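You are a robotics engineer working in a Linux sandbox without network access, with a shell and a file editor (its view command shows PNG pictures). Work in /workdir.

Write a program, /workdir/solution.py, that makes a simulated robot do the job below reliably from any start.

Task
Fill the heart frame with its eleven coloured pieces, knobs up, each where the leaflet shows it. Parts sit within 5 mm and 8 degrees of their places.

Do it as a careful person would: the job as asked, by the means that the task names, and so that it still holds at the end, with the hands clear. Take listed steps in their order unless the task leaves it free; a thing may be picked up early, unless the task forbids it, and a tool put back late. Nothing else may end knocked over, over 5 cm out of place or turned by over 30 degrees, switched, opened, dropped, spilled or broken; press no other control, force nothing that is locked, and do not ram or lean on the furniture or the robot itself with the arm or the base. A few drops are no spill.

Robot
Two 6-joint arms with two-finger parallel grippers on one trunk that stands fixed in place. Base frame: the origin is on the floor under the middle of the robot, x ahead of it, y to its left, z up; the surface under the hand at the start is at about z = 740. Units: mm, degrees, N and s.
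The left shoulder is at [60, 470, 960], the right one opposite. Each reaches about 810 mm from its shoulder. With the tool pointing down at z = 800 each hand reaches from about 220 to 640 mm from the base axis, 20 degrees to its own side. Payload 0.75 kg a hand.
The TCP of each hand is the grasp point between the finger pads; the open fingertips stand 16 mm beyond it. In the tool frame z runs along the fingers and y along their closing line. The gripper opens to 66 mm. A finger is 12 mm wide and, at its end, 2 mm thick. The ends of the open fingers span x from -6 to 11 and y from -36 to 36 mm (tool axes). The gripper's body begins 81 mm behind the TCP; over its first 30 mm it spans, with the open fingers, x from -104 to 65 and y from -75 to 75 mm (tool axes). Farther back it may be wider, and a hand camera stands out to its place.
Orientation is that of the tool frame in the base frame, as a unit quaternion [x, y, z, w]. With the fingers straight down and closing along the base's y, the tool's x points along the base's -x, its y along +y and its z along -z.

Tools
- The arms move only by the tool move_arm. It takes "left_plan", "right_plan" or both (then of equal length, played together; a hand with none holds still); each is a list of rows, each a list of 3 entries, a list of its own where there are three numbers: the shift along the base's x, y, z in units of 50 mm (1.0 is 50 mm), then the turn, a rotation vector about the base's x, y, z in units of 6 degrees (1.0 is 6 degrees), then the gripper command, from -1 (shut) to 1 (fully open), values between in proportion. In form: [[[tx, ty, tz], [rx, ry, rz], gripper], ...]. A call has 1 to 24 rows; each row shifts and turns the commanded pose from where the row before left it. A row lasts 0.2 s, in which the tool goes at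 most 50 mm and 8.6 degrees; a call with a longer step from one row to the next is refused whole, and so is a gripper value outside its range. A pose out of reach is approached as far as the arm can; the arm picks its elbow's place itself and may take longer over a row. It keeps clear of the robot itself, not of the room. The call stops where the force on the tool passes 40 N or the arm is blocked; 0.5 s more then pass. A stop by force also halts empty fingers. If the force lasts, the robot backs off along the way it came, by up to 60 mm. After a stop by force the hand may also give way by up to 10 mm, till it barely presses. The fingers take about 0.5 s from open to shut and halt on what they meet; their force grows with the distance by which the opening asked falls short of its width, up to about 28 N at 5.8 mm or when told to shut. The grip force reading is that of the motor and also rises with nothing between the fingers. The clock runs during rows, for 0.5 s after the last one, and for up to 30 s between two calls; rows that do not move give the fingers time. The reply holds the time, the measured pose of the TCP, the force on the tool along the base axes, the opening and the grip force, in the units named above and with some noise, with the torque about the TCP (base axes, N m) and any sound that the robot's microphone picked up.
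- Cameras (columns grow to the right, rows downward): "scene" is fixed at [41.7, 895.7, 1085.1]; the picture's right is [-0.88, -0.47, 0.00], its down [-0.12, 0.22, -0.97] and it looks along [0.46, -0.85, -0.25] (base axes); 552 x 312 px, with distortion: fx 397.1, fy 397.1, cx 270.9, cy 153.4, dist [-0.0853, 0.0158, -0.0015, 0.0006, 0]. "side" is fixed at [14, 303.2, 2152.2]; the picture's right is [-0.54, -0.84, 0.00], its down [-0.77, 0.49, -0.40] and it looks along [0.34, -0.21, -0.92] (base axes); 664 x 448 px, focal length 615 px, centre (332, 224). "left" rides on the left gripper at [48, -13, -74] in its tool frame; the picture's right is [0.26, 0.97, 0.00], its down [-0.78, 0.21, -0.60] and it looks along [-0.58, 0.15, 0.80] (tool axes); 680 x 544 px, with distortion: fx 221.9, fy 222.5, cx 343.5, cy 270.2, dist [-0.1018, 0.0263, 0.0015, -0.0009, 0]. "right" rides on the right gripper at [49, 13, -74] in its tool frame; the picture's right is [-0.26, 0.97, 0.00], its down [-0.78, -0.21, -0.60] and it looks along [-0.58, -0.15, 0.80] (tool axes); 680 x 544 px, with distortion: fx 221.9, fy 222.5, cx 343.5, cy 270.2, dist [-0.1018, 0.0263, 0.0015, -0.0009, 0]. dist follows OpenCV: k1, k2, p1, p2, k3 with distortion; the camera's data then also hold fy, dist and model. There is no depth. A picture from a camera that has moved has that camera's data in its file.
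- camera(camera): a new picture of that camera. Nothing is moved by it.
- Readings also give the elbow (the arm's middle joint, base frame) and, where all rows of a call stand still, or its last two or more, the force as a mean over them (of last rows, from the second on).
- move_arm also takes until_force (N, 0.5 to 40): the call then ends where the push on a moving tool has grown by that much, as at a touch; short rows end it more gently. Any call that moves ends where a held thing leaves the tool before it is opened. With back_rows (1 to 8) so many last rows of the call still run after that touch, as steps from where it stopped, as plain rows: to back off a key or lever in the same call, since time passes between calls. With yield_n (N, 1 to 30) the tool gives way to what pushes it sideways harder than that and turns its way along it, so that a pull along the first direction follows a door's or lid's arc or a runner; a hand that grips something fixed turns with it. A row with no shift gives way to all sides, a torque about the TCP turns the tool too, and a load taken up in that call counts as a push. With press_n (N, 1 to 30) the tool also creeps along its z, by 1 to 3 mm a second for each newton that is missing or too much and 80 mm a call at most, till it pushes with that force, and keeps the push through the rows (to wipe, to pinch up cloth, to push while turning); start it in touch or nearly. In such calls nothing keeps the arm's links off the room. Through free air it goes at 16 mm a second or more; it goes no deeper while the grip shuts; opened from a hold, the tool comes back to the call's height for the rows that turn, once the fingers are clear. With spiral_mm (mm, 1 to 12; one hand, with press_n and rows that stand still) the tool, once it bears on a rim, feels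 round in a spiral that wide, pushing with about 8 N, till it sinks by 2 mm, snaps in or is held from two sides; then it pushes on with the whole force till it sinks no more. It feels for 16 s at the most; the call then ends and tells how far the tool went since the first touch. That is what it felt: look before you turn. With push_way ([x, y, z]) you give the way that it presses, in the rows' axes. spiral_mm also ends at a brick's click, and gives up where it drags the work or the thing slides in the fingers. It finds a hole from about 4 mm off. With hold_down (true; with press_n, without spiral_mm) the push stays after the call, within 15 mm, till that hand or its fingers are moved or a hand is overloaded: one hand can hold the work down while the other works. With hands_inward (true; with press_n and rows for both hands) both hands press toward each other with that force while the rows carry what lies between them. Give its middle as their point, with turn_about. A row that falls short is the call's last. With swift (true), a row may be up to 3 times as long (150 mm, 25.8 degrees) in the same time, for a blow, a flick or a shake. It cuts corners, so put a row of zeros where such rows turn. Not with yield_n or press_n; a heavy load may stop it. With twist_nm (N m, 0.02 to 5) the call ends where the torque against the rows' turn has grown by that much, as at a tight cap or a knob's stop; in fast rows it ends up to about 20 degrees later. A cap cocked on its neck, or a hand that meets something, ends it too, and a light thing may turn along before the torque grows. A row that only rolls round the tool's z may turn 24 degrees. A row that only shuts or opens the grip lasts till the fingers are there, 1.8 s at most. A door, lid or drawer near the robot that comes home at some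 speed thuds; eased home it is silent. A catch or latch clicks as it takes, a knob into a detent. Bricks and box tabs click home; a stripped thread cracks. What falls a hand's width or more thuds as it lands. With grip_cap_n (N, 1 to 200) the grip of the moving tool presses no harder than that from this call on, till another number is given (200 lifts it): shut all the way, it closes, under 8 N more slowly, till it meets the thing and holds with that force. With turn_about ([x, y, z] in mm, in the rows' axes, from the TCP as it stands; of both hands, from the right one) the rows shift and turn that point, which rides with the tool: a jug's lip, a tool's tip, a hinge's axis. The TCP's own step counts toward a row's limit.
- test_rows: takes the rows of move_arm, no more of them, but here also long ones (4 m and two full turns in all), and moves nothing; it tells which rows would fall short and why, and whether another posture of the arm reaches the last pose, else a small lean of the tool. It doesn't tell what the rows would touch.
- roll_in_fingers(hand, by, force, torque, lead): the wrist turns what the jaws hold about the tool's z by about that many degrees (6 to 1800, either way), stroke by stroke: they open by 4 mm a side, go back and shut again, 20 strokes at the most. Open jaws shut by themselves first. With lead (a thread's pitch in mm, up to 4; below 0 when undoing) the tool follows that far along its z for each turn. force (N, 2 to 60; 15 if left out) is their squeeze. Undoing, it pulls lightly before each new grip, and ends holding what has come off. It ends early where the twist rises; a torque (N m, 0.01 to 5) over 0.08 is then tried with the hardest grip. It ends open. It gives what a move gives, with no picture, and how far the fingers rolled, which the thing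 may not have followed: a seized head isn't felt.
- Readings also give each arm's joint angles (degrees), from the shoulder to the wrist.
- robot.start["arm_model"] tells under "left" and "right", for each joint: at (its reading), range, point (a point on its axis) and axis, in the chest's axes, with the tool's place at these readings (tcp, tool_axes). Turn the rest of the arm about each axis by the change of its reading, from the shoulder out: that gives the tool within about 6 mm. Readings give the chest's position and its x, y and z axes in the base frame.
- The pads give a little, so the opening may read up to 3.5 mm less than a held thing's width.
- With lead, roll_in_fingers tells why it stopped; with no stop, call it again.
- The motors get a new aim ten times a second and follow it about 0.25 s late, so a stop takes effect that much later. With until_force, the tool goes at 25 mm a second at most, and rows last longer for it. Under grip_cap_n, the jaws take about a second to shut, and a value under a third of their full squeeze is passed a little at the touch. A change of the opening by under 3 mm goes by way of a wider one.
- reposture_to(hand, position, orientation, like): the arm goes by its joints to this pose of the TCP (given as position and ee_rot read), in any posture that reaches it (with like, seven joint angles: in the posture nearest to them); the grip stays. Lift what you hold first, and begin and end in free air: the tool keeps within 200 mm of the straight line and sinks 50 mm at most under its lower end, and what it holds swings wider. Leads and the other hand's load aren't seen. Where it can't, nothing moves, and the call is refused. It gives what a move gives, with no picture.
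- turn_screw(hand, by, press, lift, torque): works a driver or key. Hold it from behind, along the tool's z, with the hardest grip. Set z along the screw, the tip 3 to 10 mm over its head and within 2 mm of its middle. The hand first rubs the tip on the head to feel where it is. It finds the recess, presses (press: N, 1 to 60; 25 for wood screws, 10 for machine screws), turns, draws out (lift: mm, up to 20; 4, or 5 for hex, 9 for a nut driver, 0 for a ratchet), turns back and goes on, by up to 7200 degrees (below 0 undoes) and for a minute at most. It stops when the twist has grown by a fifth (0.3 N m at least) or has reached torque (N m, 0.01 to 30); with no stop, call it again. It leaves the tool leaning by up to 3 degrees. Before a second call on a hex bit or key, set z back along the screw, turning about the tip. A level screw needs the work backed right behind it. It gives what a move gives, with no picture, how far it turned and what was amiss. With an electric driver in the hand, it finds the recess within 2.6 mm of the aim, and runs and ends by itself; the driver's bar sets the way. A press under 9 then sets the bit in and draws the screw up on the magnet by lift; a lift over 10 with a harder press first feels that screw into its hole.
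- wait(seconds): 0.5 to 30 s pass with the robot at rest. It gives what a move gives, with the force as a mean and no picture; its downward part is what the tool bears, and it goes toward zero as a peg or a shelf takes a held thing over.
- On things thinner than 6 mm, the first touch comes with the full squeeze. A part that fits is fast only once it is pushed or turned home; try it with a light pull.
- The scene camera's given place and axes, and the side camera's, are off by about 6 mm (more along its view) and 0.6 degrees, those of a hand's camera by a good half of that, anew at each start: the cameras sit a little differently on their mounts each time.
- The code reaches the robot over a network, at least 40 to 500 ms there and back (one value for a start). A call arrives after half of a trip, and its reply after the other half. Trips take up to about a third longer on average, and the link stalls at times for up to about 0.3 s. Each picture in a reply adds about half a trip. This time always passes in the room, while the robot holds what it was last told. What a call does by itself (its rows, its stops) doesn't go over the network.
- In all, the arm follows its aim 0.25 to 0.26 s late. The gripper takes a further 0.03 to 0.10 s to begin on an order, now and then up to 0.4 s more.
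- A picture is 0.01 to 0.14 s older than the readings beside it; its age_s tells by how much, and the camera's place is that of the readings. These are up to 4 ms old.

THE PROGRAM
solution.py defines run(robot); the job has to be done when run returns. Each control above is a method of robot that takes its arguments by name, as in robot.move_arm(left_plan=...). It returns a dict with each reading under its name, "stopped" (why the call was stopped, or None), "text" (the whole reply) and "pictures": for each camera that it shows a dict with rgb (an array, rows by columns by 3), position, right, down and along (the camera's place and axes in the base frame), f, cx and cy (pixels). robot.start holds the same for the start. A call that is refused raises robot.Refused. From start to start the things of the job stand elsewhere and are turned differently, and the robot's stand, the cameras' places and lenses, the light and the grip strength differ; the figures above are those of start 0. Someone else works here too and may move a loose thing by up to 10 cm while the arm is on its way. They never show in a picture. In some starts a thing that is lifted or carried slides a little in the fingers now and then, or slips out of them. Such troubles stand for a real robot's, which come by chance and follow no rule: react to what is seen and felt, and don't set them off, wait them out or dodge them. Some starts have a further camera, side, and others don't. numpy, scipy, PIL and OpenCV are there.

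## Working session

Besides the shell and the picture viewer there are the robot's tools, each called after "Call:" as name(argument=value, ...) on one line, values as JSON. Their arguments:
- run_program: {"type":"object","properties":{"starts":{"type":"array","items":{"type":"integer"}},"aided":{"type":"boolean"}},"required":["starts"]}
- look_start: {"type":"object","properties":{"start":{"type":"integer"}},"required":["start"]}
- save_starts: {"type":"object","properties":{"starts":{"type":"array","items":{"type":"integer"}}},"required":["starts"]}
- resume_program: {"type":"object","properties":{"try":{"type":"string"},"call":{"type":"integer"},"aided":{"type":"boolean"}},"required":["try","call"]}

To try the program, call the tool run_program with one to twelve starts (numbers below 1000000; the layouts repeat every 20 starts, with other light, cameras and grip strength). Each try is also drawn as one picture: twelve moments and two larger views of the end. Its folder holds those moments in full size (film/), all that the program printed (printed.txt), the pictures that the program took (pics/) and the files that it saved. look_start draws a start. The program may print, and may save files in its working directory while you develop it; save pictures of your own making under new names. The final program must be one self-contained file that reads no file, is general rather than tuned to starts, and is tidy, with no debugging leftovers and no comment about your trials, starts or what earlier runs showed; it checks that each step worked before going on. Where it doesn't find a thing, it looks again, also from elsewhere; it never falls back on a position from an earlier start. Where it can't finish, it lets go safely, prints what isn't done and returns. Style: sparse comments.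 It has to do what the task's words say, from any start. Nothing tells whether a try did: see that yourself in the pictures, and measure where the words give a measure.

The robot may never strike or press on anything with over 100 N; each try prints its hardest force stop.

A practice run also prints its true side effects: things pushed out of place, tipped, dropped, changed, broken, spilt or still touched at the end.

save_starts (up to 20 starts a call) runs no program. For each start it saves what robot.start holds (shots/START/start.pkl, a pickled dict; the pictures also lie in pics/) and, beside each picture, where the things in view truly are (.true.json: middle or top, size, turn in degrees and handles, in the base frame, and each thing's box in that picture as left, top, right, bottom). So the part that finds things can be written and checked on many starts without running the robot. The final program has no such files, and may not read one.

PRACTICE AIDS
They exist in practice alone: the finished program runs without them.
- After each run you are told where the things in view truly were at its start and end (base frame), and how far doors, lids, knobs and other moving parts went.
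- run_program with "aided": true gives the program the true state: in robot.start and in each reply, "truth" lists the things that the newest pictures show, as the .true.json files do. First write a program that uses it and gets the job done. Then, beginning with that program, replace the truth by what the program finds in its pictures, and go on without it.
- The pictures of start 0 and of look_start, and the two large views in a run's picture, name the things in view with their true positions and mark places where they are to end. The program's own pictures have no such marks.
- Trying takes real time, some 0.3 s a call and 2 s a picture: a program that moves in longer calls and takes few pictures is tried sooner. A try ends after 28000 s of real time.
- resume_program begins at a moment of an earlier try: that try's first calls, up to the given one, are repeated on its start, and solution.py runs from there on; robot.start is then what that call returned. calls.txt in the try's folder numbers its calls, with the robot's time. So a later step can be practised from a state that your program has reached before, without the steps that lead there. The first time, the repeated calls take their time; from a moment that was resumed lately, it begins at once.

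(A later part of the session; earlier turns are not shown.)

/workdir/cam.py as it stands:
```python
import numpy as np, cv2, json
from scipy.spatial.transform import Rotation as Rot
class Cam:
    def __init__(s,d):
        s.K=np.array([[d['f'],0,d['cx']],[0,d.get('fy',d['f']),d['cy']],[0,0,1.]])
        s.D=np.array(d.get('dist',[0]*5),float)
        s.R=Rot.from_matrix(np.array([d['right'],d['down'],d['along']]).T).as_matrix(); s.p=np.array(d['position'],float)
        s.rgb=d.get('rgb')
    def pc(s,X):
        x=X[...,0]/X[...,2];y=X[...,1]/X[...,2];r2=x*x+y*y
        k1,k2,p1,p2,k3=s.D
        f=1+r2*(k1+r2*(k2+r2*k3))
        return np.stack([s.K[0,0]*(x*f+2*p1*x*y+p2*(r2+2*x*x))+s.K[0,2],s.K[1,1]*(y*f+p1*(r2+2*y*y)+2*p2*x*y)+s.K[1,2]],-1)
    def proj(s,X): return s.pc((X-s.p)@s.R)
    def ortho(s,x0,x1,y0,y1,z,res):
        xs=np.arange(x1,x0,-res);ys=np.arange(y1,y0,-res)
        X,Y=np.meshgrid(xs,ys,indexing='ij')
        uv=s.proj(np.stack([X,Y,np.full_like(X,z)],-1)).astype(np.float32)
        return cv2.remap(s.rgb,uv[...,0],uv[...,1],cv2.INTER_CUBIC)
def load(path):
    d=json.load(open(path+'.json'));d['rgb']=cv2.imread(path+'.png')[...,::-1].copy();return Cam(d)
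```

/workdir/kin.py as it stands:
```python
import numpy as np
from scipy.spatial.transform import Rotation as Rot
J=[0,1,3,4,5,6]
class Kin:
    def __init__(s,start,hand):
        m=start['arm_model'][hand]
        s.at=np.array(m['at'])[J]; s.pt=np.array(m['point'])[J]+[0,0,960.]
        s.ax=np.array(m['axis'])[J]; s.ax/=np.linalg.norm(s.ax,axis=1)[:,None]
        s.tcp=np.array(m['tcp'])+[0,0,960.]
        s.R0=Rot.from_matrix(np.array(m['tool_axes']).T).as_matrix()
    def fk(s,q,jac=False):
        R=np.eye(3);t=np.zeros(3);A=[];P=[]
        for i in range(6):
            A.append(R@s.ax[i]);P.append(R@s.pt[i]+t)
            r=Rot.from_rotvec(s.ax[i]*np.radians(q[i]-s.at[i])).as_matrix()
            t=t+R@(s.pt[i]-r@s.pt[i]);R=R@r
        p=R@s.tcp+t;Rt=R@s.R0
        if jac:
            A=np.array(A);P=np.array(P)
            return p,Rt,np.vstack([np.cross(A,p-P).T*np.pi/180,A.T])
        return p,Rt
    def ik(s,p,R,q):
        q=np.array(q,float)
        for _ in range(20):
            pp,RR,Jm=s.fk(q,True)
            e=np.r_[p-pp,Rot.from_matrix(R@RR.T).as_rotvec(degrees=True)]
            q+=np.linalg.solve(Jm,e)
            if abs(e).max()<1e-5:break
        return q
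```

View /workdir/tmp/b.png

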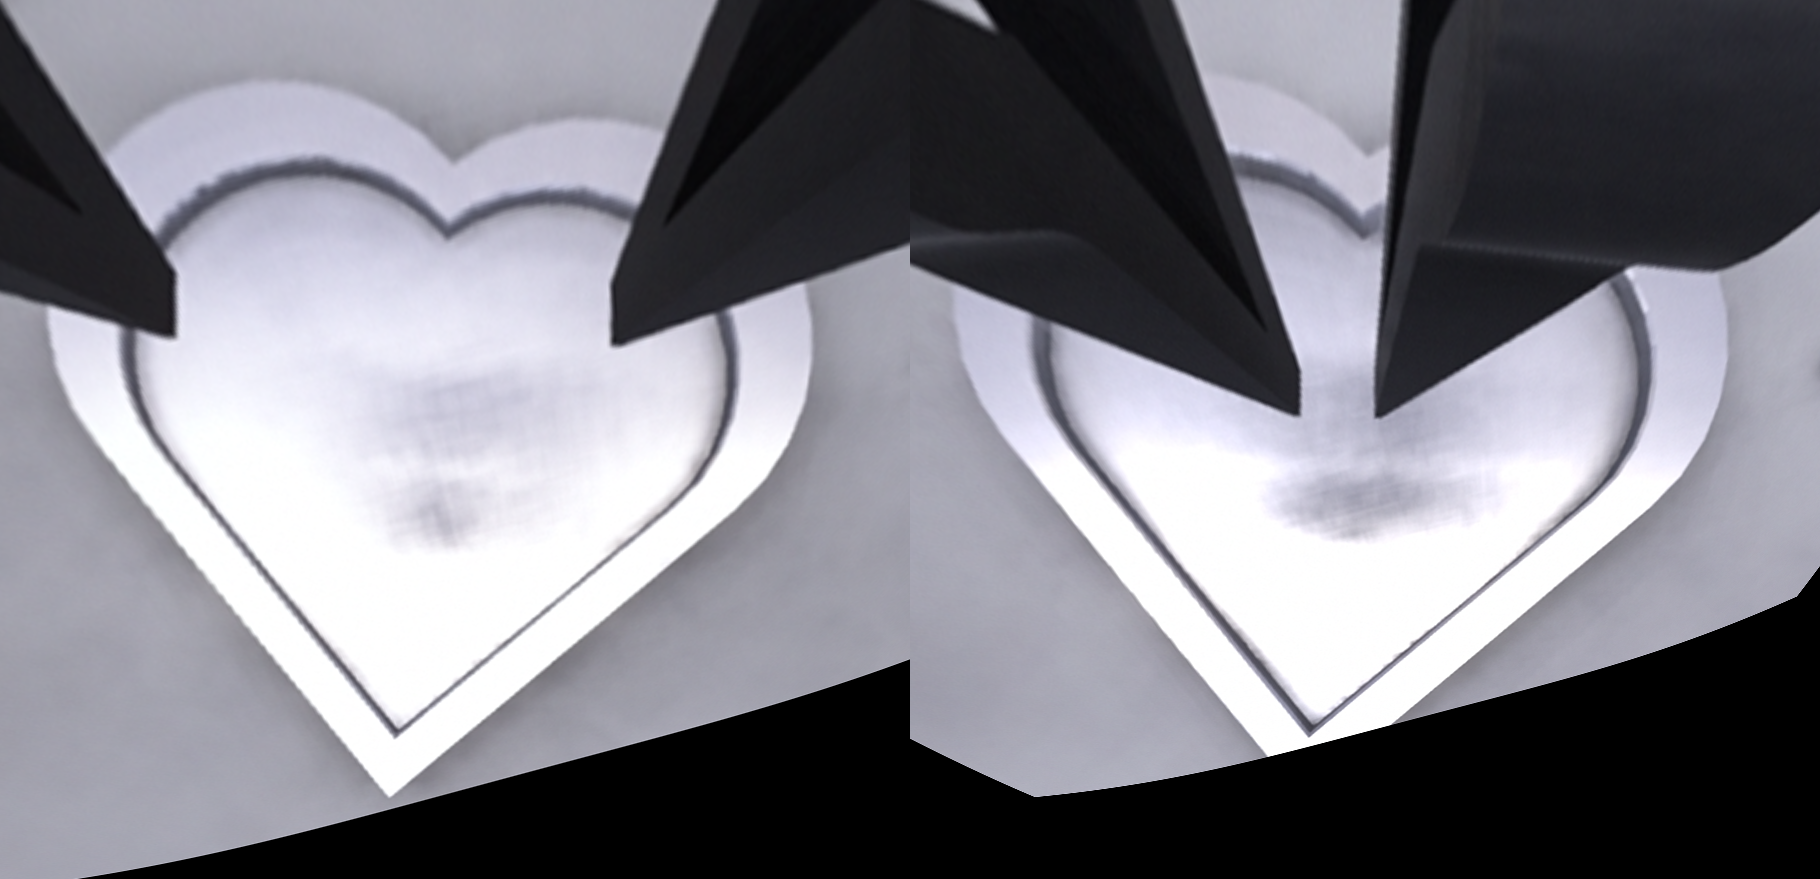

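```bash
cd /workdir; cat > mot.py <<'EOF'
def pose(yaw,lean=0):
    return (Rot.from_euler('z',yaw,degrees=True)*Rot.from_euler('y',180-lean,degrees=True)).as_matrix()
class Arm:
    def __init__(s,robot,hand,log):
        s.robot=robot;s.hand=hand;s.log=log;s.K=Kin(robot.start,hand);s.r=robot.start
        s.p=np.array(s.r[hand+'_position']);s.R=Rot.from_quat(s.r[hand+'_ee_rot']).as_matrix();s.g=1
    def q(s):
        r=s.r;h=s.hand
        return s.K.ik(np.array(r[h+'_position']),Rot.from_quat(r[h+'_ee_rot']).as_matrix(),np.array(r[h+'_joint angles'])[J])
    def rec(s,tag,r):
        s.r=r;s.log.append(dict(tag=tag,hand=s.hand,cp=s.p.copy(),cR=s.R.copy(),r=dict(r)))
        if r['stopped']:print(tag,r['stopped'])
    def rep(s,p,R):
        s.p=np.array(p,float);s.R=R
        s.rec('rep',s.robot.reposture_to(hand=s.hand,position=list(map(float,p)),orientation=list(Rot.from_matrix(R).as_quat())))
    def go(s,p,R=None,g=None,tag='go',step=40,still=0,**kw):
        R=s.R if R is None else R
        if g is not None:s.g=g
        d=np.array(p,float)-s.p;rv=Rot.from_matrix(R@s.R.T).as_rotvec(degrees=True)
        n=int(max(1,np.ceil(np.linalg.norm(d)/step),np.ceil(np.linalg.norm(rv)/8.4)))
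        rows=[[list(d/n/50),list(rv/n/6),s.g]]*n+[[[0,0,0],[0,0,0],s.g]]*still
        s.p=np.array(p,float);s.R=R
        for i in range(0,len(rows),24):
            r=s.robot.move_arm(**{s.hand+'_plan':rows[i:i+24]},**kw)
        s.rec(tag,r)
    def pic(s,tag='pic'):
        r=s.robot.camera(camera=s.hand)
        s.log.append(dict(tag=tag,hand=s.hand,pic=r['pictures'][s.hand],r=dict(s.r),cp=s.p.copy(),cR=s.R.copy(),truth=r.get('truth')))
        return r['pictures'][s.hand]
EOF
cat kin.py mot.py > solution.py; cat >> solution.py <<'EOF'
import pickle
def run(robot):
    log=[]
    T={t['name']:t for t in robot.start['truth']}
    F=np.array(T['heart frame']['centre'][:2])
    A={h:Arm(robot,h,log) for h in ('left','right')}
    try:
      for h,sg in (('left',1),('right',-1)):
        a=A[h];sh=np.array([60,470*sg])
        def az(p): return np.degrees(np.arctan2(p[1]-sh[1],p[0]-sh[0]))
        o=A['right' if h=='left' else 'left']
        o.go([330,-sg*330,950])
        a.rep([350,sg*120,900],pose(0))
        for dx,dy,z,yaw,lean in [(0,0,850,0,0),(0,40,820,-45,0),(-20,20,820,-100,0),(-20,20,820,-160,0),(0,0,820,-200,20),(40,-40,810,-225,-25),(40,0,810,-225,-15),(-20,20,820,-120,0),(0,20,820,-45,10),(40,-40,820,-45,25),(-20,30,820,40,0),(-20,30,820,90,0)]:
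            if yaw==-200: lean=-10
            a.go([F[0]+dx,F[1]+dy*sg,z],pose(yaw*sg,lean),still=1);a.pic('frame')
        a.go([F[0]+10,F[1]+45*sg,830],pose(0));a.pic('frame')
        q0=a.K.ik(a.p,a.R,a.q())
        for j,amp in enumerate([0.4,0.5,0.4,0.4,0.4,0.5]):
            for k in [1,2,3,4,3,2,1,0,-1,-2,-1,0]:
                q=q0.copy();q[j]+=k*amp*(-1 if j in(1,2) else 1)
                a.go(*a.K.fk(q),tag=f'j{j}')
                if h=='left' or k in(4,-2,0,2): a.pic(f'j{j}')
        for n,t in T.items():
            c=np.array(t['centre'])
            if n in('heart frame','leaflet') or c[1]*sg<0: continue
            z=az(c)
            for dyaw in (-70,20,100):
                u=np.array([np.cos(np.radians(z+dyaw)),np.sin(np.radians(z+dyaw))])
                p=c[:2]+u*25
                if np.linalg.norm(p-sh)>590: p=sh+(p-sh)/np.linalg.norm(p-sh)*590
                a.go([p[0],p[1],810],pose(z+dyaw));a.pic(n)
        a.go([330,sg*330,950],pose(0))
    finally:
      pickle.dump(log,open('log.pkl','wb'))
EOF
```

```text
(no output)
```

Call:
run_program(starts=[0], aided=true)

```text
start 0: the program ran to its end; ended at 344 s after 376 calls; force stops 0; side effects: none; picture: runs/003_start0/film.png
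truly, at the start (base frame, mm): heart frame middle [413.0, 13.0, 747.0], turned -94.0 degrees; red square middle [665.0, -305.0, 754.0], turned 166.0 degrees; yellow triangle middle [328.0, 198.0, 754.0], turned -15.0 degrees; blue rhomboid middle [522.0, 451.0, 754.0], turned 150.0 degrees; white triangle middle [458.0, -205.0, 754.0], turned 127.0 degrees; green triangle middle [569.0, 203.0, 754.0], turned -107.0 degrees; purple triangle middle [551.0, -240.0, 754.0], turned -110.0 degrees; orange quadrant middle [602.0, 329.0, 754.0], turned 0.0 degrees; teal wedge middle [324.0, 341.0, 754.0], turned -73.0 degrees; pink wedge middle [609.0, -456.0, 754.0], turned 93.0 degrees; black quadrant middle [440.0, 210.0, 754.0], turned -94.0 degrees; brown quadrant middle [353.0, -268.0, 754.0], turned -111.0 degrees
truly, at the end (base frame, mm): heart frame middle [413.0, 13.0, 747.0], turned -94.0 degrees; red square middle [665.0, -305.0, 754.0], turned 166.0 degrees; yellow triangle middle [328.0, 198.0, 754.0], turned -15.0 degrees; blue rhomboid middle [522.0, 451.0, 754.0], turned 150.0 degrees; white triangle middle [458.0, -205.0, 754.0], turned 127.0 degrees; green triangle middle [569.0, 203.0, 754.0], turned -107.0 degrees; purple triangle middle [551.0, -240.0, 754.0], turned -110.0 degrees; orange quadrant middle [602.0, 329.0, 754.0], turned 0.0 degrees; teal wedge middle [324.0, 341.0, 754.0], turned -73.0 degrees; pink wedge middle [609.0, -456.0, 754.0], turned 93.0 degrees; black quadrant middle [440.0, 210.0, 754.0], turned -94.0 degrees; brown quadrant middle [353.0, -268.0, 754.0], turned -111.0 degrees
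```

```bash
cd /workdir; python3 -c "
import pickle,numpy as np,cv2
from kin import *
np.set_printoptions(precision=2,suppress=True,linewidth=200)
s=pickle.load(open('shots/0/start.pkl','rb'));KK={h:Kin(s,h) for h in('left','right')}
log=pickle.load(open('runs/003_start0/log.pkl','rb'))
qp=None
for e in log:
    if 'pic' in e or e['hand']!='left': continue
    h=e['hand'];K=KK[h];r=e['r']
    q=np.array(r[h+'_joint angles'])[J]
    qm=K.ik(np.array(r[h+'_position']),Rot.from_quat(r[h+'_ee_rot']).as_matrix(),q)
    qc=K.ik(e['cp'],e['cR'],q)
    if e['tag'] in('go','rep'): print(f\"{e['tag']:4s}\",np.round(q).astype(int),qc-qm,np.sign(q-qp).astype(int) if qp is not None else '', e['cp']-r[h+'_position'])
    else:
        j=int(e['tag'][1])
        if j<3: print(e['tag'],round(qc[j],2),qm[:3],(qc-qm)[:3],end=' ;\n')
    qp=q
ims=[e['pic']['rgb'][:400] for e in log if 'pic' in e and e['tag']=='frame']
print(len(ims))
ims=[cv2.resize(i,None,fx=.7,fy=.7,interpolation=cv2.INTER_AREA) for i in ims[:12]+ims[13:25]]
cv2.imwrite('tmp/b.png',np.vstack([np.hstack(ims[4*i:4*i+4]) for i in range(6)])[...,::-1])
"
```

```text
rep  [50 24 88  0 69 50] [-0.01 -0.26  0.04 -0.14 -0.33  0.16]  [ 1.2 -0.6  1.9]
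go   [52 55 43  0 83 52] [ 0.31 -0.25 -1.06 -0.21  0.28  0.57] [ 1  1 -1  0  1  1] [ 0.5 -4.6  8. ]
go   [50 50 61  0 71  5] [-0.07 -2.16 -0.27 -0.03  0.12 -0.14] [-1 -1  1 -1 -1 -1] [ 4.9 -4.6 21.8]
go   [ 53  50  60   0  72 -47] [ 0.18 -1.27 -0.45 -0.1  -0.23 -0.14] [ 1 -1 -1  0  1 -1] [ 2.8 -5.9 14.3]
go   [  53   50   60    0   71 -107] [ 0.18 -1.29 -0.44 -0.04  0.29 -0.2 ] [ 0  0  1 -1 -1 -1] [ 1.5 -4.6 14.5]
go   [  54   50   60   -6   63 -143] [ 0.23 -1.17 -0.28 -0.32  0.   -0.09] [ 1 -1  1 -1 -1 -1] [ 1.6 -4.5 13.4]
go   [  53   52   61   -5   44 -170] [-0.01 -0.86 -0.01 -0.02 -0.91  0.02] [-1  1  1  1 -1 -1] [ 3.2 -4.2 10.8]
go   [  50   52   60   -2   55 -174] [-0.16 -1.68 -0.4   0.2   0.   -0.56] [-1  1 -1  1  1 -1] [ 5.2 -4.5 19.9]
go   [ 53  51  59   0  72 -68] [-0.14 -2.53  0.46 -0.17 -0.26  0.43] [ 1 -1 -1  1  1  1] [ 4.6 -3.  21.9]
go   [52 46 69 -1 58  6] [-0.09 -2.36  0.35 -0.15 -0.62  0.49] [-1 -1  1 -1 -1  1] [ 5.  -4.2 21.5]
go   [53 51 60 -4 46 10] [ 0.12 -0.81  0.25 -0.38 -1.09  0.37] [ 1  1 -1 -1 -1  1] [ 2.1 -3.8  8.9]
go   [52 49 63  0 70 92] [-0.13 -2.15 -0.1  -0.05  0.18  0.62] [-1 -1  1  1  1  1] [ 4.5 -3.5 20.7]
go   [ 52  49  63   0  70 142] [-0.16 -2.07 -0.23 -0.09 -0.23  0.19] [ 0 -1  1  1  1  1] [ 6.  -4.8 20.5]
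go   [49 49 61  0 73 49] [-0.33 -1.07 -1.4   0.09  0.28 -0.47] [-1  1 -1 -1  1 -1] [ 7.9 -4.8 17.1]
j0 49.0 [48.94 48.87 60.38] [ 0.07 -1.06 -1.19] ;
j0 49.4 [49.32 48.86 60.3 ] [ 0.08 -1.05 -1.11] ;
j0 49.8 [49.83 48.72 60.5 ] [-0.03 -0.92 -1.31] ;
j0 50.2 [50.22 48.78 60.34] [-0.02 -0.98 -1.15] ;
j0 49.8 [50.22 48.83 60.2 ] [-0.41 -1.03 -1.02] ;
j0 49.4 [49.74 48.71 60.41] [-0.33 -0.91 -1.22] ;
j0 49.0 [49.09 48.76 59.97] [-0.09 -0.96 -0.78] ;
j0 48.6 [48.89 48.86 59.85] [-0.29 -1.05 -0.66] ;
j0 48.2 [48.48 48.87 59.79] [-0.28 -1.06 -0.6 ] ;
j0 47.8 [48.14 48.89 59.75] [-0.34 -1.08 -0.56] ;
j0 48.2 [48.1  48.81 59.89] [ 0.11 -1.01 -0.7 ] ;
j0 48.6 [48.72 48.75 60.02] [-0.11 -0.94 -0.83] ;
j1 47.3 [48.7  48.72 60.05] [-0.09 -1.42 -0.86] ;
j1 46.8 [48.66 48.71 60.01] [-0.05 -1.9  -0.83] ;
j1 46.3 [48.69 48.52 59.81] [-0.08 -2.22 -0.62] ;
j1 45.8 [48.7  48.08 59.76] [-0.1  -2.28 -0.58] ;
j1 46.3 [48.7  47.89 59.85] [-0.09 -1.58 -0.66] ;
j1 46.8 [48.72 47.92 59.82] [-0.12 -1.11 -0.63] ;
j1 47.3 [48.74 47.93 59.82] [-0.13 -0.62 -0.63] ;
j1 47.8 [48.74 48.19 59.78] [-0.14 -0.38 -0.59] ;
j1 48.3 [48.75 48.46 59.83] [-0.14 -0.15 -0.64] ;
j1 48.8 [48.74 48.81 59.83] [-0.13 -0.01 -0.65] ;
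j1 48.3 [48.68 48.85 59.92] [-0.08 -0.55 -0.73] ;
j1 47.8 [48.71 48.88 59.8 ] [-0.1  -1.08 -0.62] ;
j2 58.79 [48.67 48.88 59.6 ] [-0.06 -1.07 -0.82] ;
j2 58.39 [48.72 48.88 58.89] [-0.11 -1.08 -0.5 ] ;
j2 57.99 [48.68 48.96 58.55] [-0.07 -1.15 -0.57] ;
j2 57.59 [48.72 49.01 57.6 ] [-0.11 -1.2  -0.01] ;
j2 57.99 [48.74 48.99 57.72] [-0.14 -1.18  0.27] ;
j2 58.39 [48.71 48.93 58.47] [-0.11 -1.12 -0.08] ;
j2 58.79 [48.74 48.84 59.37] [-0.14 -1.03 -0.59] ;
j2 59.19 [48.73 48.82 59.88] [-0.13 -1.01 -0.7 ] ;
j2 59.59 [48.73 48.85 60.2 ] [-0.12 -1.04 -0.61] ;
j2 59.99 [48.75 48.8  60.29] [-0.15 -1.   -0.3 ] ;
j2 59.59 [48.75 48.81 60.29] [-0.15 -1.   -0.71] ;
j2 59.19 [48.72 48.8  60.3 ] [-0.12 -1.   -1.11] ;
go   [ 49  24 110   0  47 -66] [ 0.01 -1.48 -0.26  0.17  0.13 -0.63] [ 1 -1  1 -1 -1 -1] [ 3.17 -4.38 11.  ]
go   [ 44  25 108   0  49  19] [-0.18  0.23 -1.32 -0.17  0.22  0.16] [-1  1 -1  1  1  1] [ 6.78 -4.23  3.5 ]
go   [ 42  22 114   0  46  96] [-0.29 -1.36 -0.27 -0.09 -0.11  0.45] [-1 -1  1  1 -1  1] [ 5.89 -2.43  9.9 ]
go   [  5  35  90   0  57 -67] [ 0.02 -0.08 -1.25  0.07  0.57 -0.19] [-1  1 -1 -1  1 -1] [ 6.18 -0.92  6.1 ]
go   [ 1 37 85  0 59 18] [ 0.04 -0.04 -1.23 -0.05  0.34  0.69] [-1  1 -1  1  1  1] [ 6.52 -0.32  5.8 ]
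go   [-1 34 92  0 55 96] [ 0.16 -1.71 -0.12 -0.01 -0.2   0.84] [-1 -1  1 -1 -1  1] [ 6.17 -1.12 14.1 ]
go   [ 13  38  84   0  60 175] [ 17.2   21.79 -43.13  -0.52  20.51 117.14] [ 1  1 -1  1  1  1] [  34.56 -183.38    4.1 ]
go   [ 13  38  84   1  60 175] [  14.18   24.18  -47.9    -0.88   22.71 -156.03] [-1  1 -1  1  1  0] [  55.14 -157.88    4.2 ]
go   [ 12  38  84   1  60 175] [ 12.76  17.4  -34.52  -1.24  16.2  -77.95] [-1  0 -1  1  0  1] [  45.09 -135.28    4.2 ]
go   [ 4 41 77 -1 63 12] [ 13.1   13.44 -27.3    1.39  12.16 -79.24] [-1  1 -1 -1  1 -1] [  45.36 -136.69    5.8 ]
go   [ 0 46 69  0 68 97] [ 13.61  13.77 -28.22  -0.1   12.15 -77.58] [-1  1 -1  1  1  1] [  46.29 -137.14    6.2 ]
go   [ -3  42  78   2  62 173] [ 14.87   9.02 -21.01  -1.48  10.07 -75.55] [-1 -1  1  1 -1  1] [  45.9  -136.08   16.4 ]
go   [ -3  41  79   2  62 175] [ 33.6  -30.56  51.25  -1.85 -23.04 119.28] [-1 -1  1  1 -1  1] [-231.83 -175.06   16.1 ]
go   [ -3  41  79   2  62 175] [ 27.85 -28.36  47.59  -2.06 -21.22 202.94] [-1 -1  1  1 -1  0] [-203.74 -154.23   16.1 ]
go   [ -4  41  80   3  61 175] [ 24.98 -31.91  53.1   -2.55 -23.15 -80.38] [-1 -1  1  1 -1  0] [-220.89 -129.87   16.9 ]
go   [12 71 21 -2 92 44] [  25.05 -396.54  788.67    1.46 -395.32 -111.59] [ 1  1 -1 -1  1 -1] [-205.71 -164.22   13.1 ]
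go   [12 71 21 -1 92 52] [  21.08  326.14 -656.96    1.44  327.34  -33.19] [ 0 -1  1  1 -1  1] [-173.68 -145.51   16.  ]
go   [  9  61  41   1  82 129] [ 22.44 -28.94  51.32  -1.13 -26.73 -31.86] [-1 -1  1  1 -1  1] [-171.68 -145.73   22.5 ]
go   [ 0 23 81 -1 79 55] [ 27.5  -29.23  37.39   1.13 -11.71 -27.94] [-1 -1  1 -1 -1 -1] [-180.6 -144.6   11.1]
go   [ 0 23 81 -1 79 55] [ 27.49 -29.23  37.44   1.34 -11.87 -27.88] [ 0  0  1 -1  1  0] [-180.3 -145.3   10.8]
26
```

View /workdir/tmp/b.png

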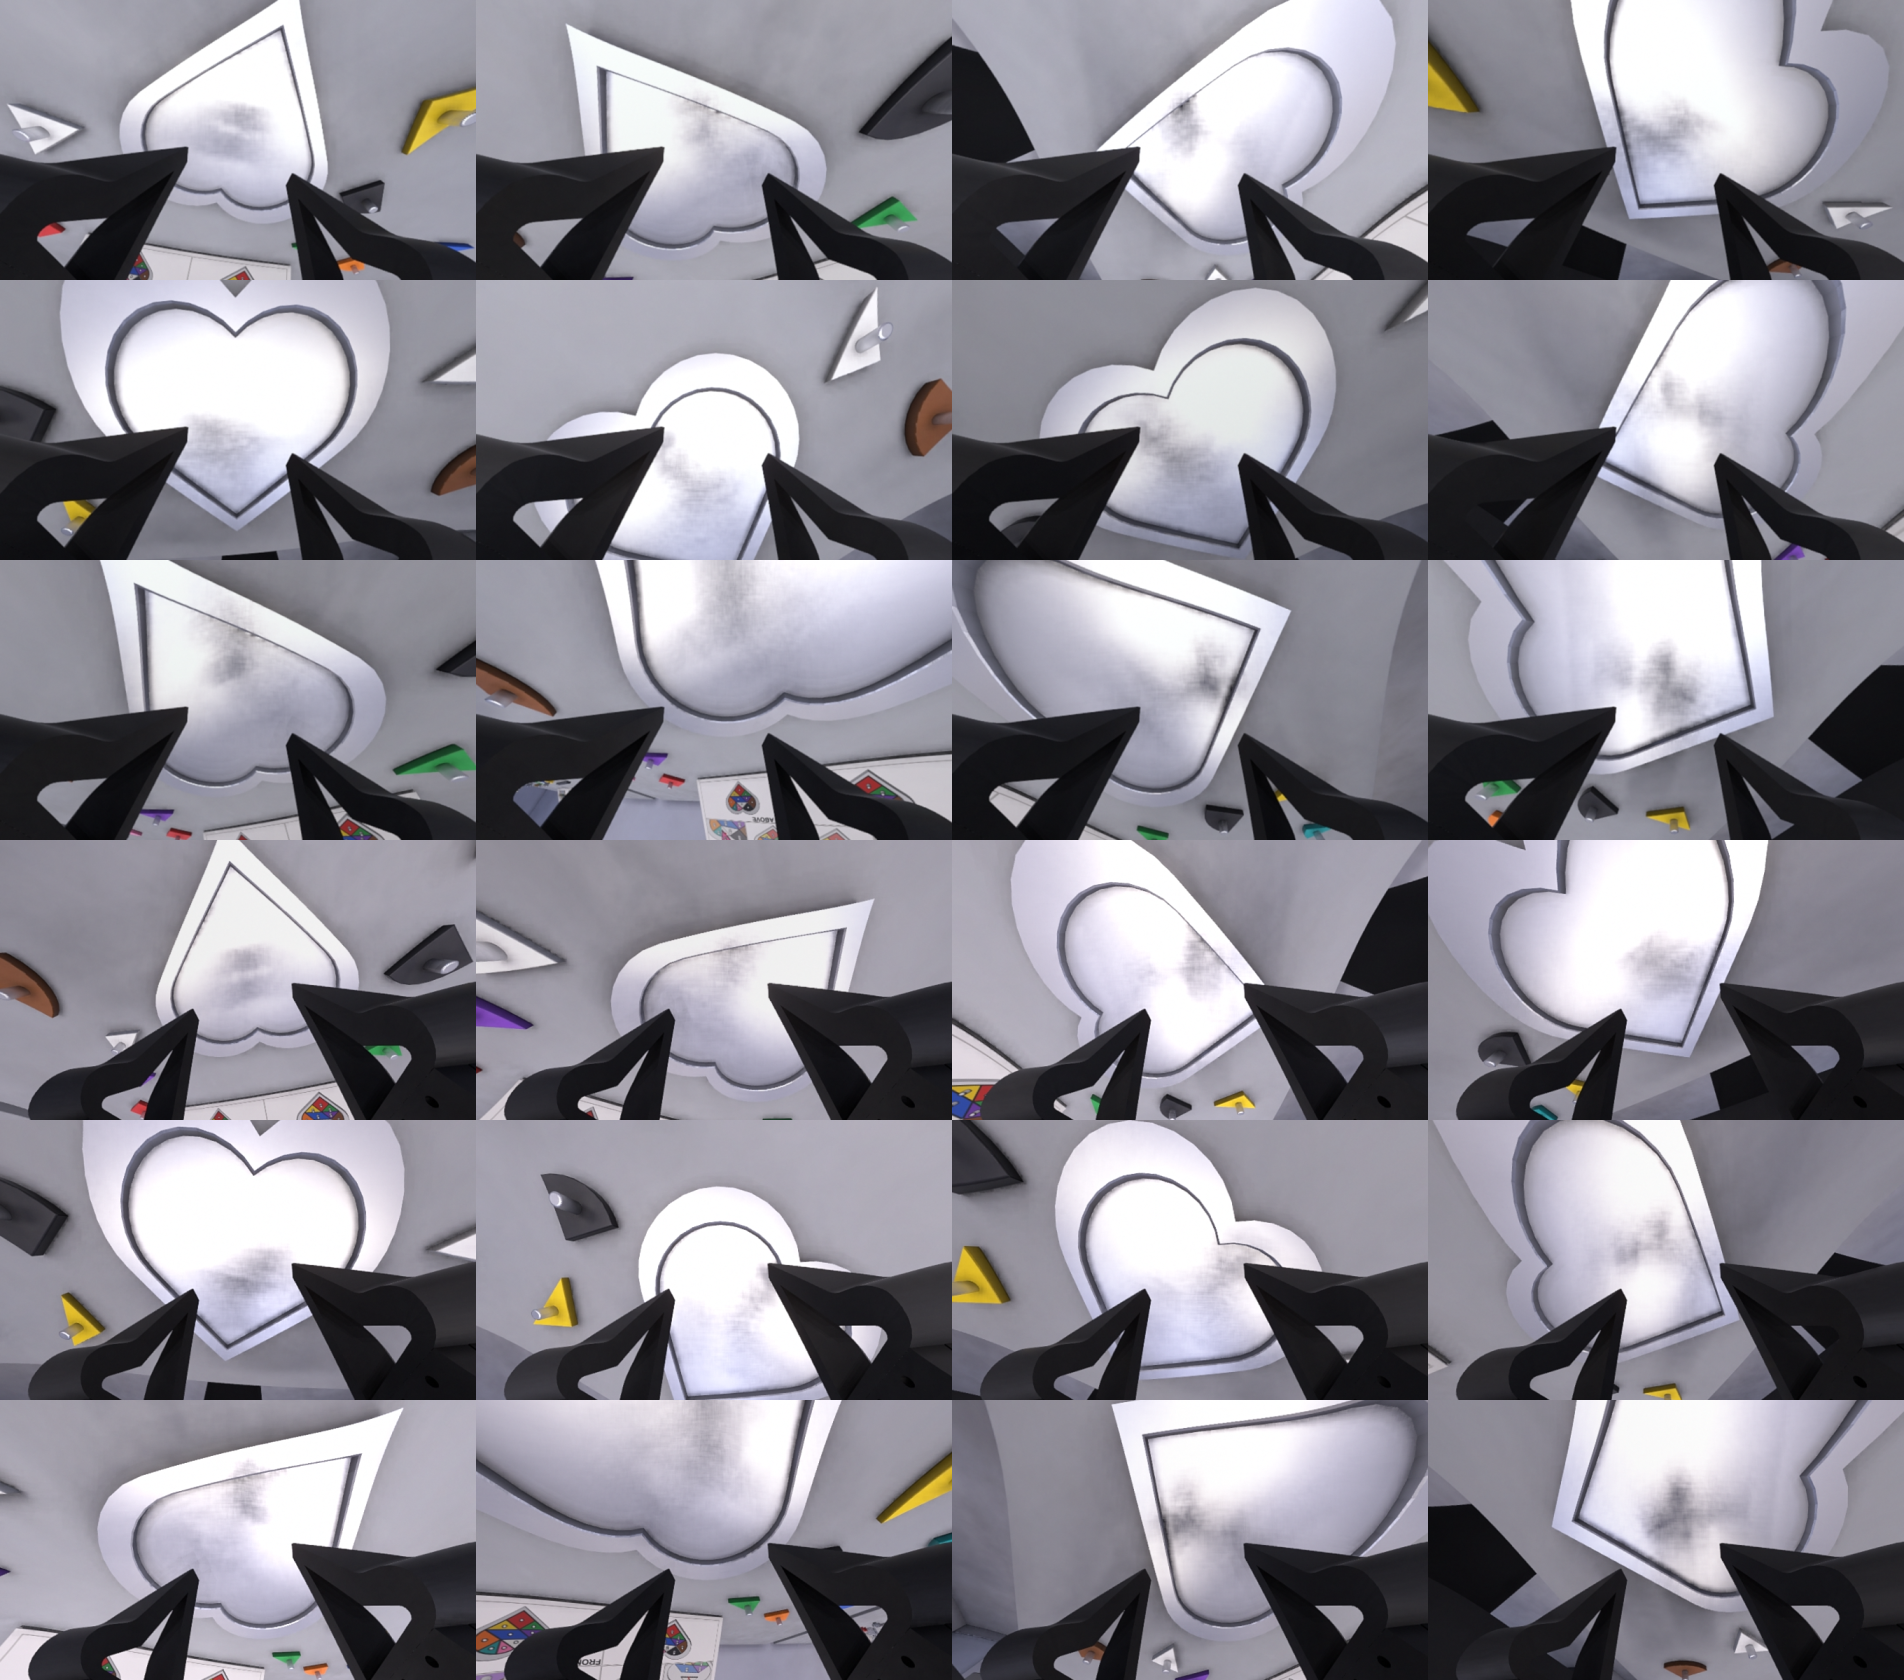

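```bash
cd /workdir; cat > geo1.py <<'EOF'
import pickle,numpy as np,cv2,sys
from cam import *
from scipy.optimize import least_squares
from scipy.ndimage import gaussian_filter1d
np.set_printoptions(precision=2,suppress=True,linewidth=200)
def heart(a,r,cy,n=48):
    s=np.sqrt(.5)
    pts=[]
    for t in np.linspace(0,1,n): pts.append((a*2*s*t,cy-2*a*s+2*a*s*t))
    for t in np.radians(np.linspace(-45,135,n+1)): pts.append((a*s+r*np.cos(t),cy+a*s+r*np.sin(t)))
    P=np.array(pts); T=np.vstack([np.tile([s,s],(n,1)),np.c_[-np.sin(np.radians(np.linspace(-45,135,n+1))),np.cos(np.radians(np.linspace(-45,135,n+1)))]])
    N=np.c_[T[:,1],-T[:,0]]
    return np.vstack([P,P*[-1,1]]),np.vstack([T,T*[-1,1]]),np.vstack([N,N*[-1,1]])
def model(g):
    out=[]
    for k,(a,r,cy,z) in enumerate([(72.05,72.05+g[5],0,14),(g[0],g[1],g[2],14+g[4]),(g[0],g[1],g[2],g[3])]):
        P,T,N=heart(a,r,cy); out.append(np.c_[P,np.full(len(P),z),T,np.zeros(len(P)),N,np.full(len(P),k)])
    return np.vstack(out)
def toc(x,X): return Rot.from_rotvec(x[:3]).apply(X)+x[3:]
def measure(c,x,M,W,gray,dark):
    X=toc(x,M[:,:3]);uv=c.pc(X);t=c.pc(toc(x,M[:,:3]+M[:,3:6]*.1))-uv
    n=np.c_[t[:,1],-t[:,0]];n/=np.linalg.norm(n,axis=1)[:,None]
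    o=c.pc(toc(x,M[:,:3]+np.c_[M[:,6:8],0*M[:,0]]*.1))-uv;n*=np.sign((n*o).sum(1))[:,None]
    cp=-Rot.from_rotvec(x[:3]).inv().apply(x[3:]);face=((cp[:2]-M[:,:2])*M[:,6:8]).sum(1)/(cp[2]-14)
    k=M[:,8]
    s=np.arange(-W-2,W+2.01,.25)
    pts=(uv[:,None]+s[None,:,None]*n[:,None]).astype(np.float32)
    pr=cv2.remap(gray,pts[...,0],pts[...,1],cv2.INTER_CUBIC)
    dk=cv2.remap(dark,pts[...,0],pts[...,1],cv2.INTER_NEAREST,borderValue=1).max(1)
    d=gaussian_filter1d(pr,2,axis=1,order=1)*4*np.where(k==1,1,-1)[:,None]
    d[:,:8]=0;d[:,-8:]=0
    i=d.argmax(1).clip(1,len(s)-2);r=np.arange(len(i));a,b,cc=d[r,i-1],d[r,i],d[r,i+1]
    off=s[i]+.25*.5*(a-cc)/np.minimum(a-2*b+cc,-1e-6)
    ok=(X[:,2]>20)&(dk==0)&(b>6)&((k==0)|(face<-.2))&(np.abs(X[:,0]/X[:,2])<1.9)&(np.abs(X[:,1]/X[:,2])<1.6)
    return ok,uv+off[:,None]*n,n
if __name__=='__main__':
    log=pickle.load(open('runs/003_start0/log.pkl','rb'))
    E=[e for e in log if 'pic' in e and (e['tag']=='frame' or e['tag'][0]=='j')]
    Rf=Rot.from_euler('z',-94,degrees=True).as_matrix();pf=np.array([413,13,740.])-Rf@[0,(225/2-72.05*2**.5),0]
    g=np.array([60,60,0,4,0,0.])
    V=[]
    for e in E:
        c=Cam(e['pic']);x=np.r_[Rot.from_matrix(c.R.T@Rf).as_rotvec(),c.R.T@(pf-c.p)]
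        gray=c.rgb.astype(np.float32).mean(2);dark=cv2.dilate(cv2.morphologyEx((gray<55).astype(np.uint8),cv2.MORPH_OPEN,np.ones((3,3))),np.ones((5,5)))
        M=model(g);x0=x.copy()
        for W in (20,14,8,5,3,2):
            ok,m,n=measure(c,x,M,W,gray,dark)
            if W>10: ok&=M[:,8]<2
            x=least_squares(lambda x:np.r_[((c.pc(toc(x,M[ok,:3]))-m[ok])*n[ok]).sum(1),(x-x0)*[10,10,10,.1,.1,.1]],x,loss='cauchy',f_scale=W/5).x
        V.append([c,x,gray,dark,e])
    FV=[v for v in V if v[4]['tag']=='frame']
    for it in range(3):
        M=model(g);ms=[measure(v[0],v[1],M,2.5,v[2],v[3]) for v in FV]
        def res(y,parts=False):
            M=model(y[:6]);o=[((v[0].pc(toc(y[6+6*i:12+6*i],M[ok,:3]))-m[ok])*n[ok]).sum(1) for i,(v,(ok,m,n)) in enumerate(zip(FV,ms))]
            return o if parts else np.concatenate(o+[[y[4]*1000]])
        y=least_squares(res,np.r_[g,np.concatenate([v[1] for v in FV])],loss='cauchy',f_scale=.4,max_nfev=8).x
        g=y[:6];print(g,np.array([np.median(abs(o)) for o in res(y,True)]))
        for i,v in enumerate(FV):v[1]=y[6+6*i:12+6*i]
    A=np.full((len(FV),len(M)),np.nan)
    for i,(o,(ok,m,n)) in enumerate(zip(res(y,True),ms)):A[i,ok]=o
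    print(np.nanmedian(A,0).reshape(6,-1)[[0,2]])
    M=model(g)
    for v in V:
        c,x=v[:2]
        for W in (3,2):
            ok,m,n=measure(c,x,M,W,v[2],v[3]);x=least_squares(lambda x:((c.pc(toc(x,M[ok,:3]))-m[ok])*n[ok]).sum(1),x,loss='cauchy',f_scale=.4).x
        v[4]['x']=x;del v[4]['pic']['rgb']
    pickle.dump(([v[4] for v in V],Rf,pf),open('tmp/views3.pkl','wb'))
EOF
time python3 geo1.py 2>&1 | grep -v Warn
```

```text
[58.87 58.85  0.26  4.71  0.    0.07] [0.25 0.21 0.19 0.27 0.19 0.35 0.25 0.25 0.26 0.51 0.42 0.44 0.5  0.31 0.24 0.19 0.28 0.21 0.34 0.27 0.27 0.21 0.36 0.62 0.4  0.33]
[58.77 58.63  0.24  4.85  0.    0.13] [0.27 0.22 0.24 0.28 0.19 0.26 0.32 0.24 0.31 0.6  0.36 0.43 0.65 0.29 0.23 0.22 0.28 0.19 0.4  0.3  0.28 0.22 0.43 0.57 0.25 0.45]
[58.64 58.4   0.02  4.97  0.   -0.13] [0.27 0.24 0.21 0.27 0.15 0.21 0.25 0.21 0.33 0.52 0.34 0.33 0.47 0.23 0.25 0.2  0.27 0.19 0.21 0.24 0.24 0.24 0.42 0.46 0.3  0.3 ]
[[ 0.06  0.05  0.09 -0.02 -0.06 -0.05 -0.05 -0.05 -0.01 -0.01 -0.05 -0.06  0.03  0.07 -0.07 -0.06 -0.01 -0.01 -0.01 -0.   -0.03 -0.   -0.02 -0.02 -0.02 -0.08 -0.02  0.01 -0.02 -0.05 -0.   -0.01
  -0.03 -0.08 -0.   -0.02 -0.03 -0.01 -0.01 -0.02  0.04 -0.01  0.1   0.04  0.05  0.03  0.06  0.1  -0.11  0.28  0.34 -0.07  0.14  0.18 -0.08  0.08  0.19 -0.19  0.13  0.24 -0.2   0.13  0.14 -0.22
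   0.03  0.19 -0.4   0.03  0.15 -0.26  0.07  0.11 -0.2   0.04  0.19 -0.33  0.05  0.14 -0.12  0.21  0.15 -0.13  0.16  0.18 -0.15  0.09  0.08 -0.18  0.11  0.05 -0.34  0.03 -0.06 -0.31 -0.09 -0.11
  -1.41]
 [-0.7  -0.3  -0.18 -0.26 -0.3  -0.12  0.11 -0.06 -0.21 -0.06 -0.23 -0.21 -0.21 -0.18 -0.3  -0.19  0.02 -0.05 -0.19 -0.17 -0.12 -0.23 -0.13 -0.14 -0.33 -0.22 -0.25 -0.15 -0.27 -0.16 -0.03 -0.22
   0.   -0.18 -0.03 -0.22 -0.18 -0.01 -0.17 -0.16 -0.19 -0.22 -0.08 -0.11 -0.02 -0.06  0.33  0.2  -0.12  0.46  0.27  1.31  1.52  0.13 -0.18  1.75  1.06  0.21  0.05  0.14  0.12  1.31  0.92  1.39
   1.29  1.86  1.59  1.1   0.85  0.63  0.89  0.65  0.78  1.21  0.38  0.73  0.72  1.29  0.62  0.39  0.56  1.3   1.1   1.15  1.07  1.41  1.14  0.5   0.87  1.23  1.03  1.09  0.8   0.35 -0.24 -0.19
   0.69]]
real	0m31.139s
user	0m33.942s
sys	0m0.821s
```

```bash
cd /workdir; python3 -c "
import pickle,numpy as np,cv2
log=pickle.load(open('runs/003_start0/log.pkl','rb'))
ims=[e['pic']['rgb'] for e in log if 'pic' in e and e['tag']=='frame']
z=lambda im,x,y:cv2.resize(im[y:y+100,x:x+160],None,fx=5,fy=5,interpolation=cv2.INTER_CUBIC)
g=np.vstack([np.hstack([z(ims[4],250,10),z(ims[4],130,30)]),np.hstack([z(ims[20],150,10),z(ims[22],130,20)])])
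cv2.imwrite('tmp/b.png',g[...,::-1])
P=[e for e in log if 'pic' in e and e['hand']=='right' and e['tag'][0]!='j' and e['tag']!='frame']+[e for e in log if 'pic' in e and e['hand']=='left' and e['tag'][0]!='j' and e['tag']!='frame'][:6]
print([e['tag'] for e in P])
ims=[cv2.resize(e['pic']['rgb'][60:300,220:460],None,fx=1.2,fy=1.2,interpolation=cv2.INTER_CUBIC) for e in P]
cv2.imwrite('tmp/a.png',np.vstack([np.hstack(ims[7*i:7*i+7]) for i in range(3)])[...,::-1])
"
```

```text
['red square', 'red square', 'red square', 'white triangle', 'white triangle', 'white triangle', 'purple triangle', 'purple triangle', 'purple triangle', 'pink wedge', 'pink wedge', 'pink wedge', 'brown quadrant', 'brown quadrant', 'brown quadrant', 'yellow triangle', 'yellow triangle', 'yellow triangle', 'blue rhomboid', 'blue rhomboid', 'blue rhomboid']
```

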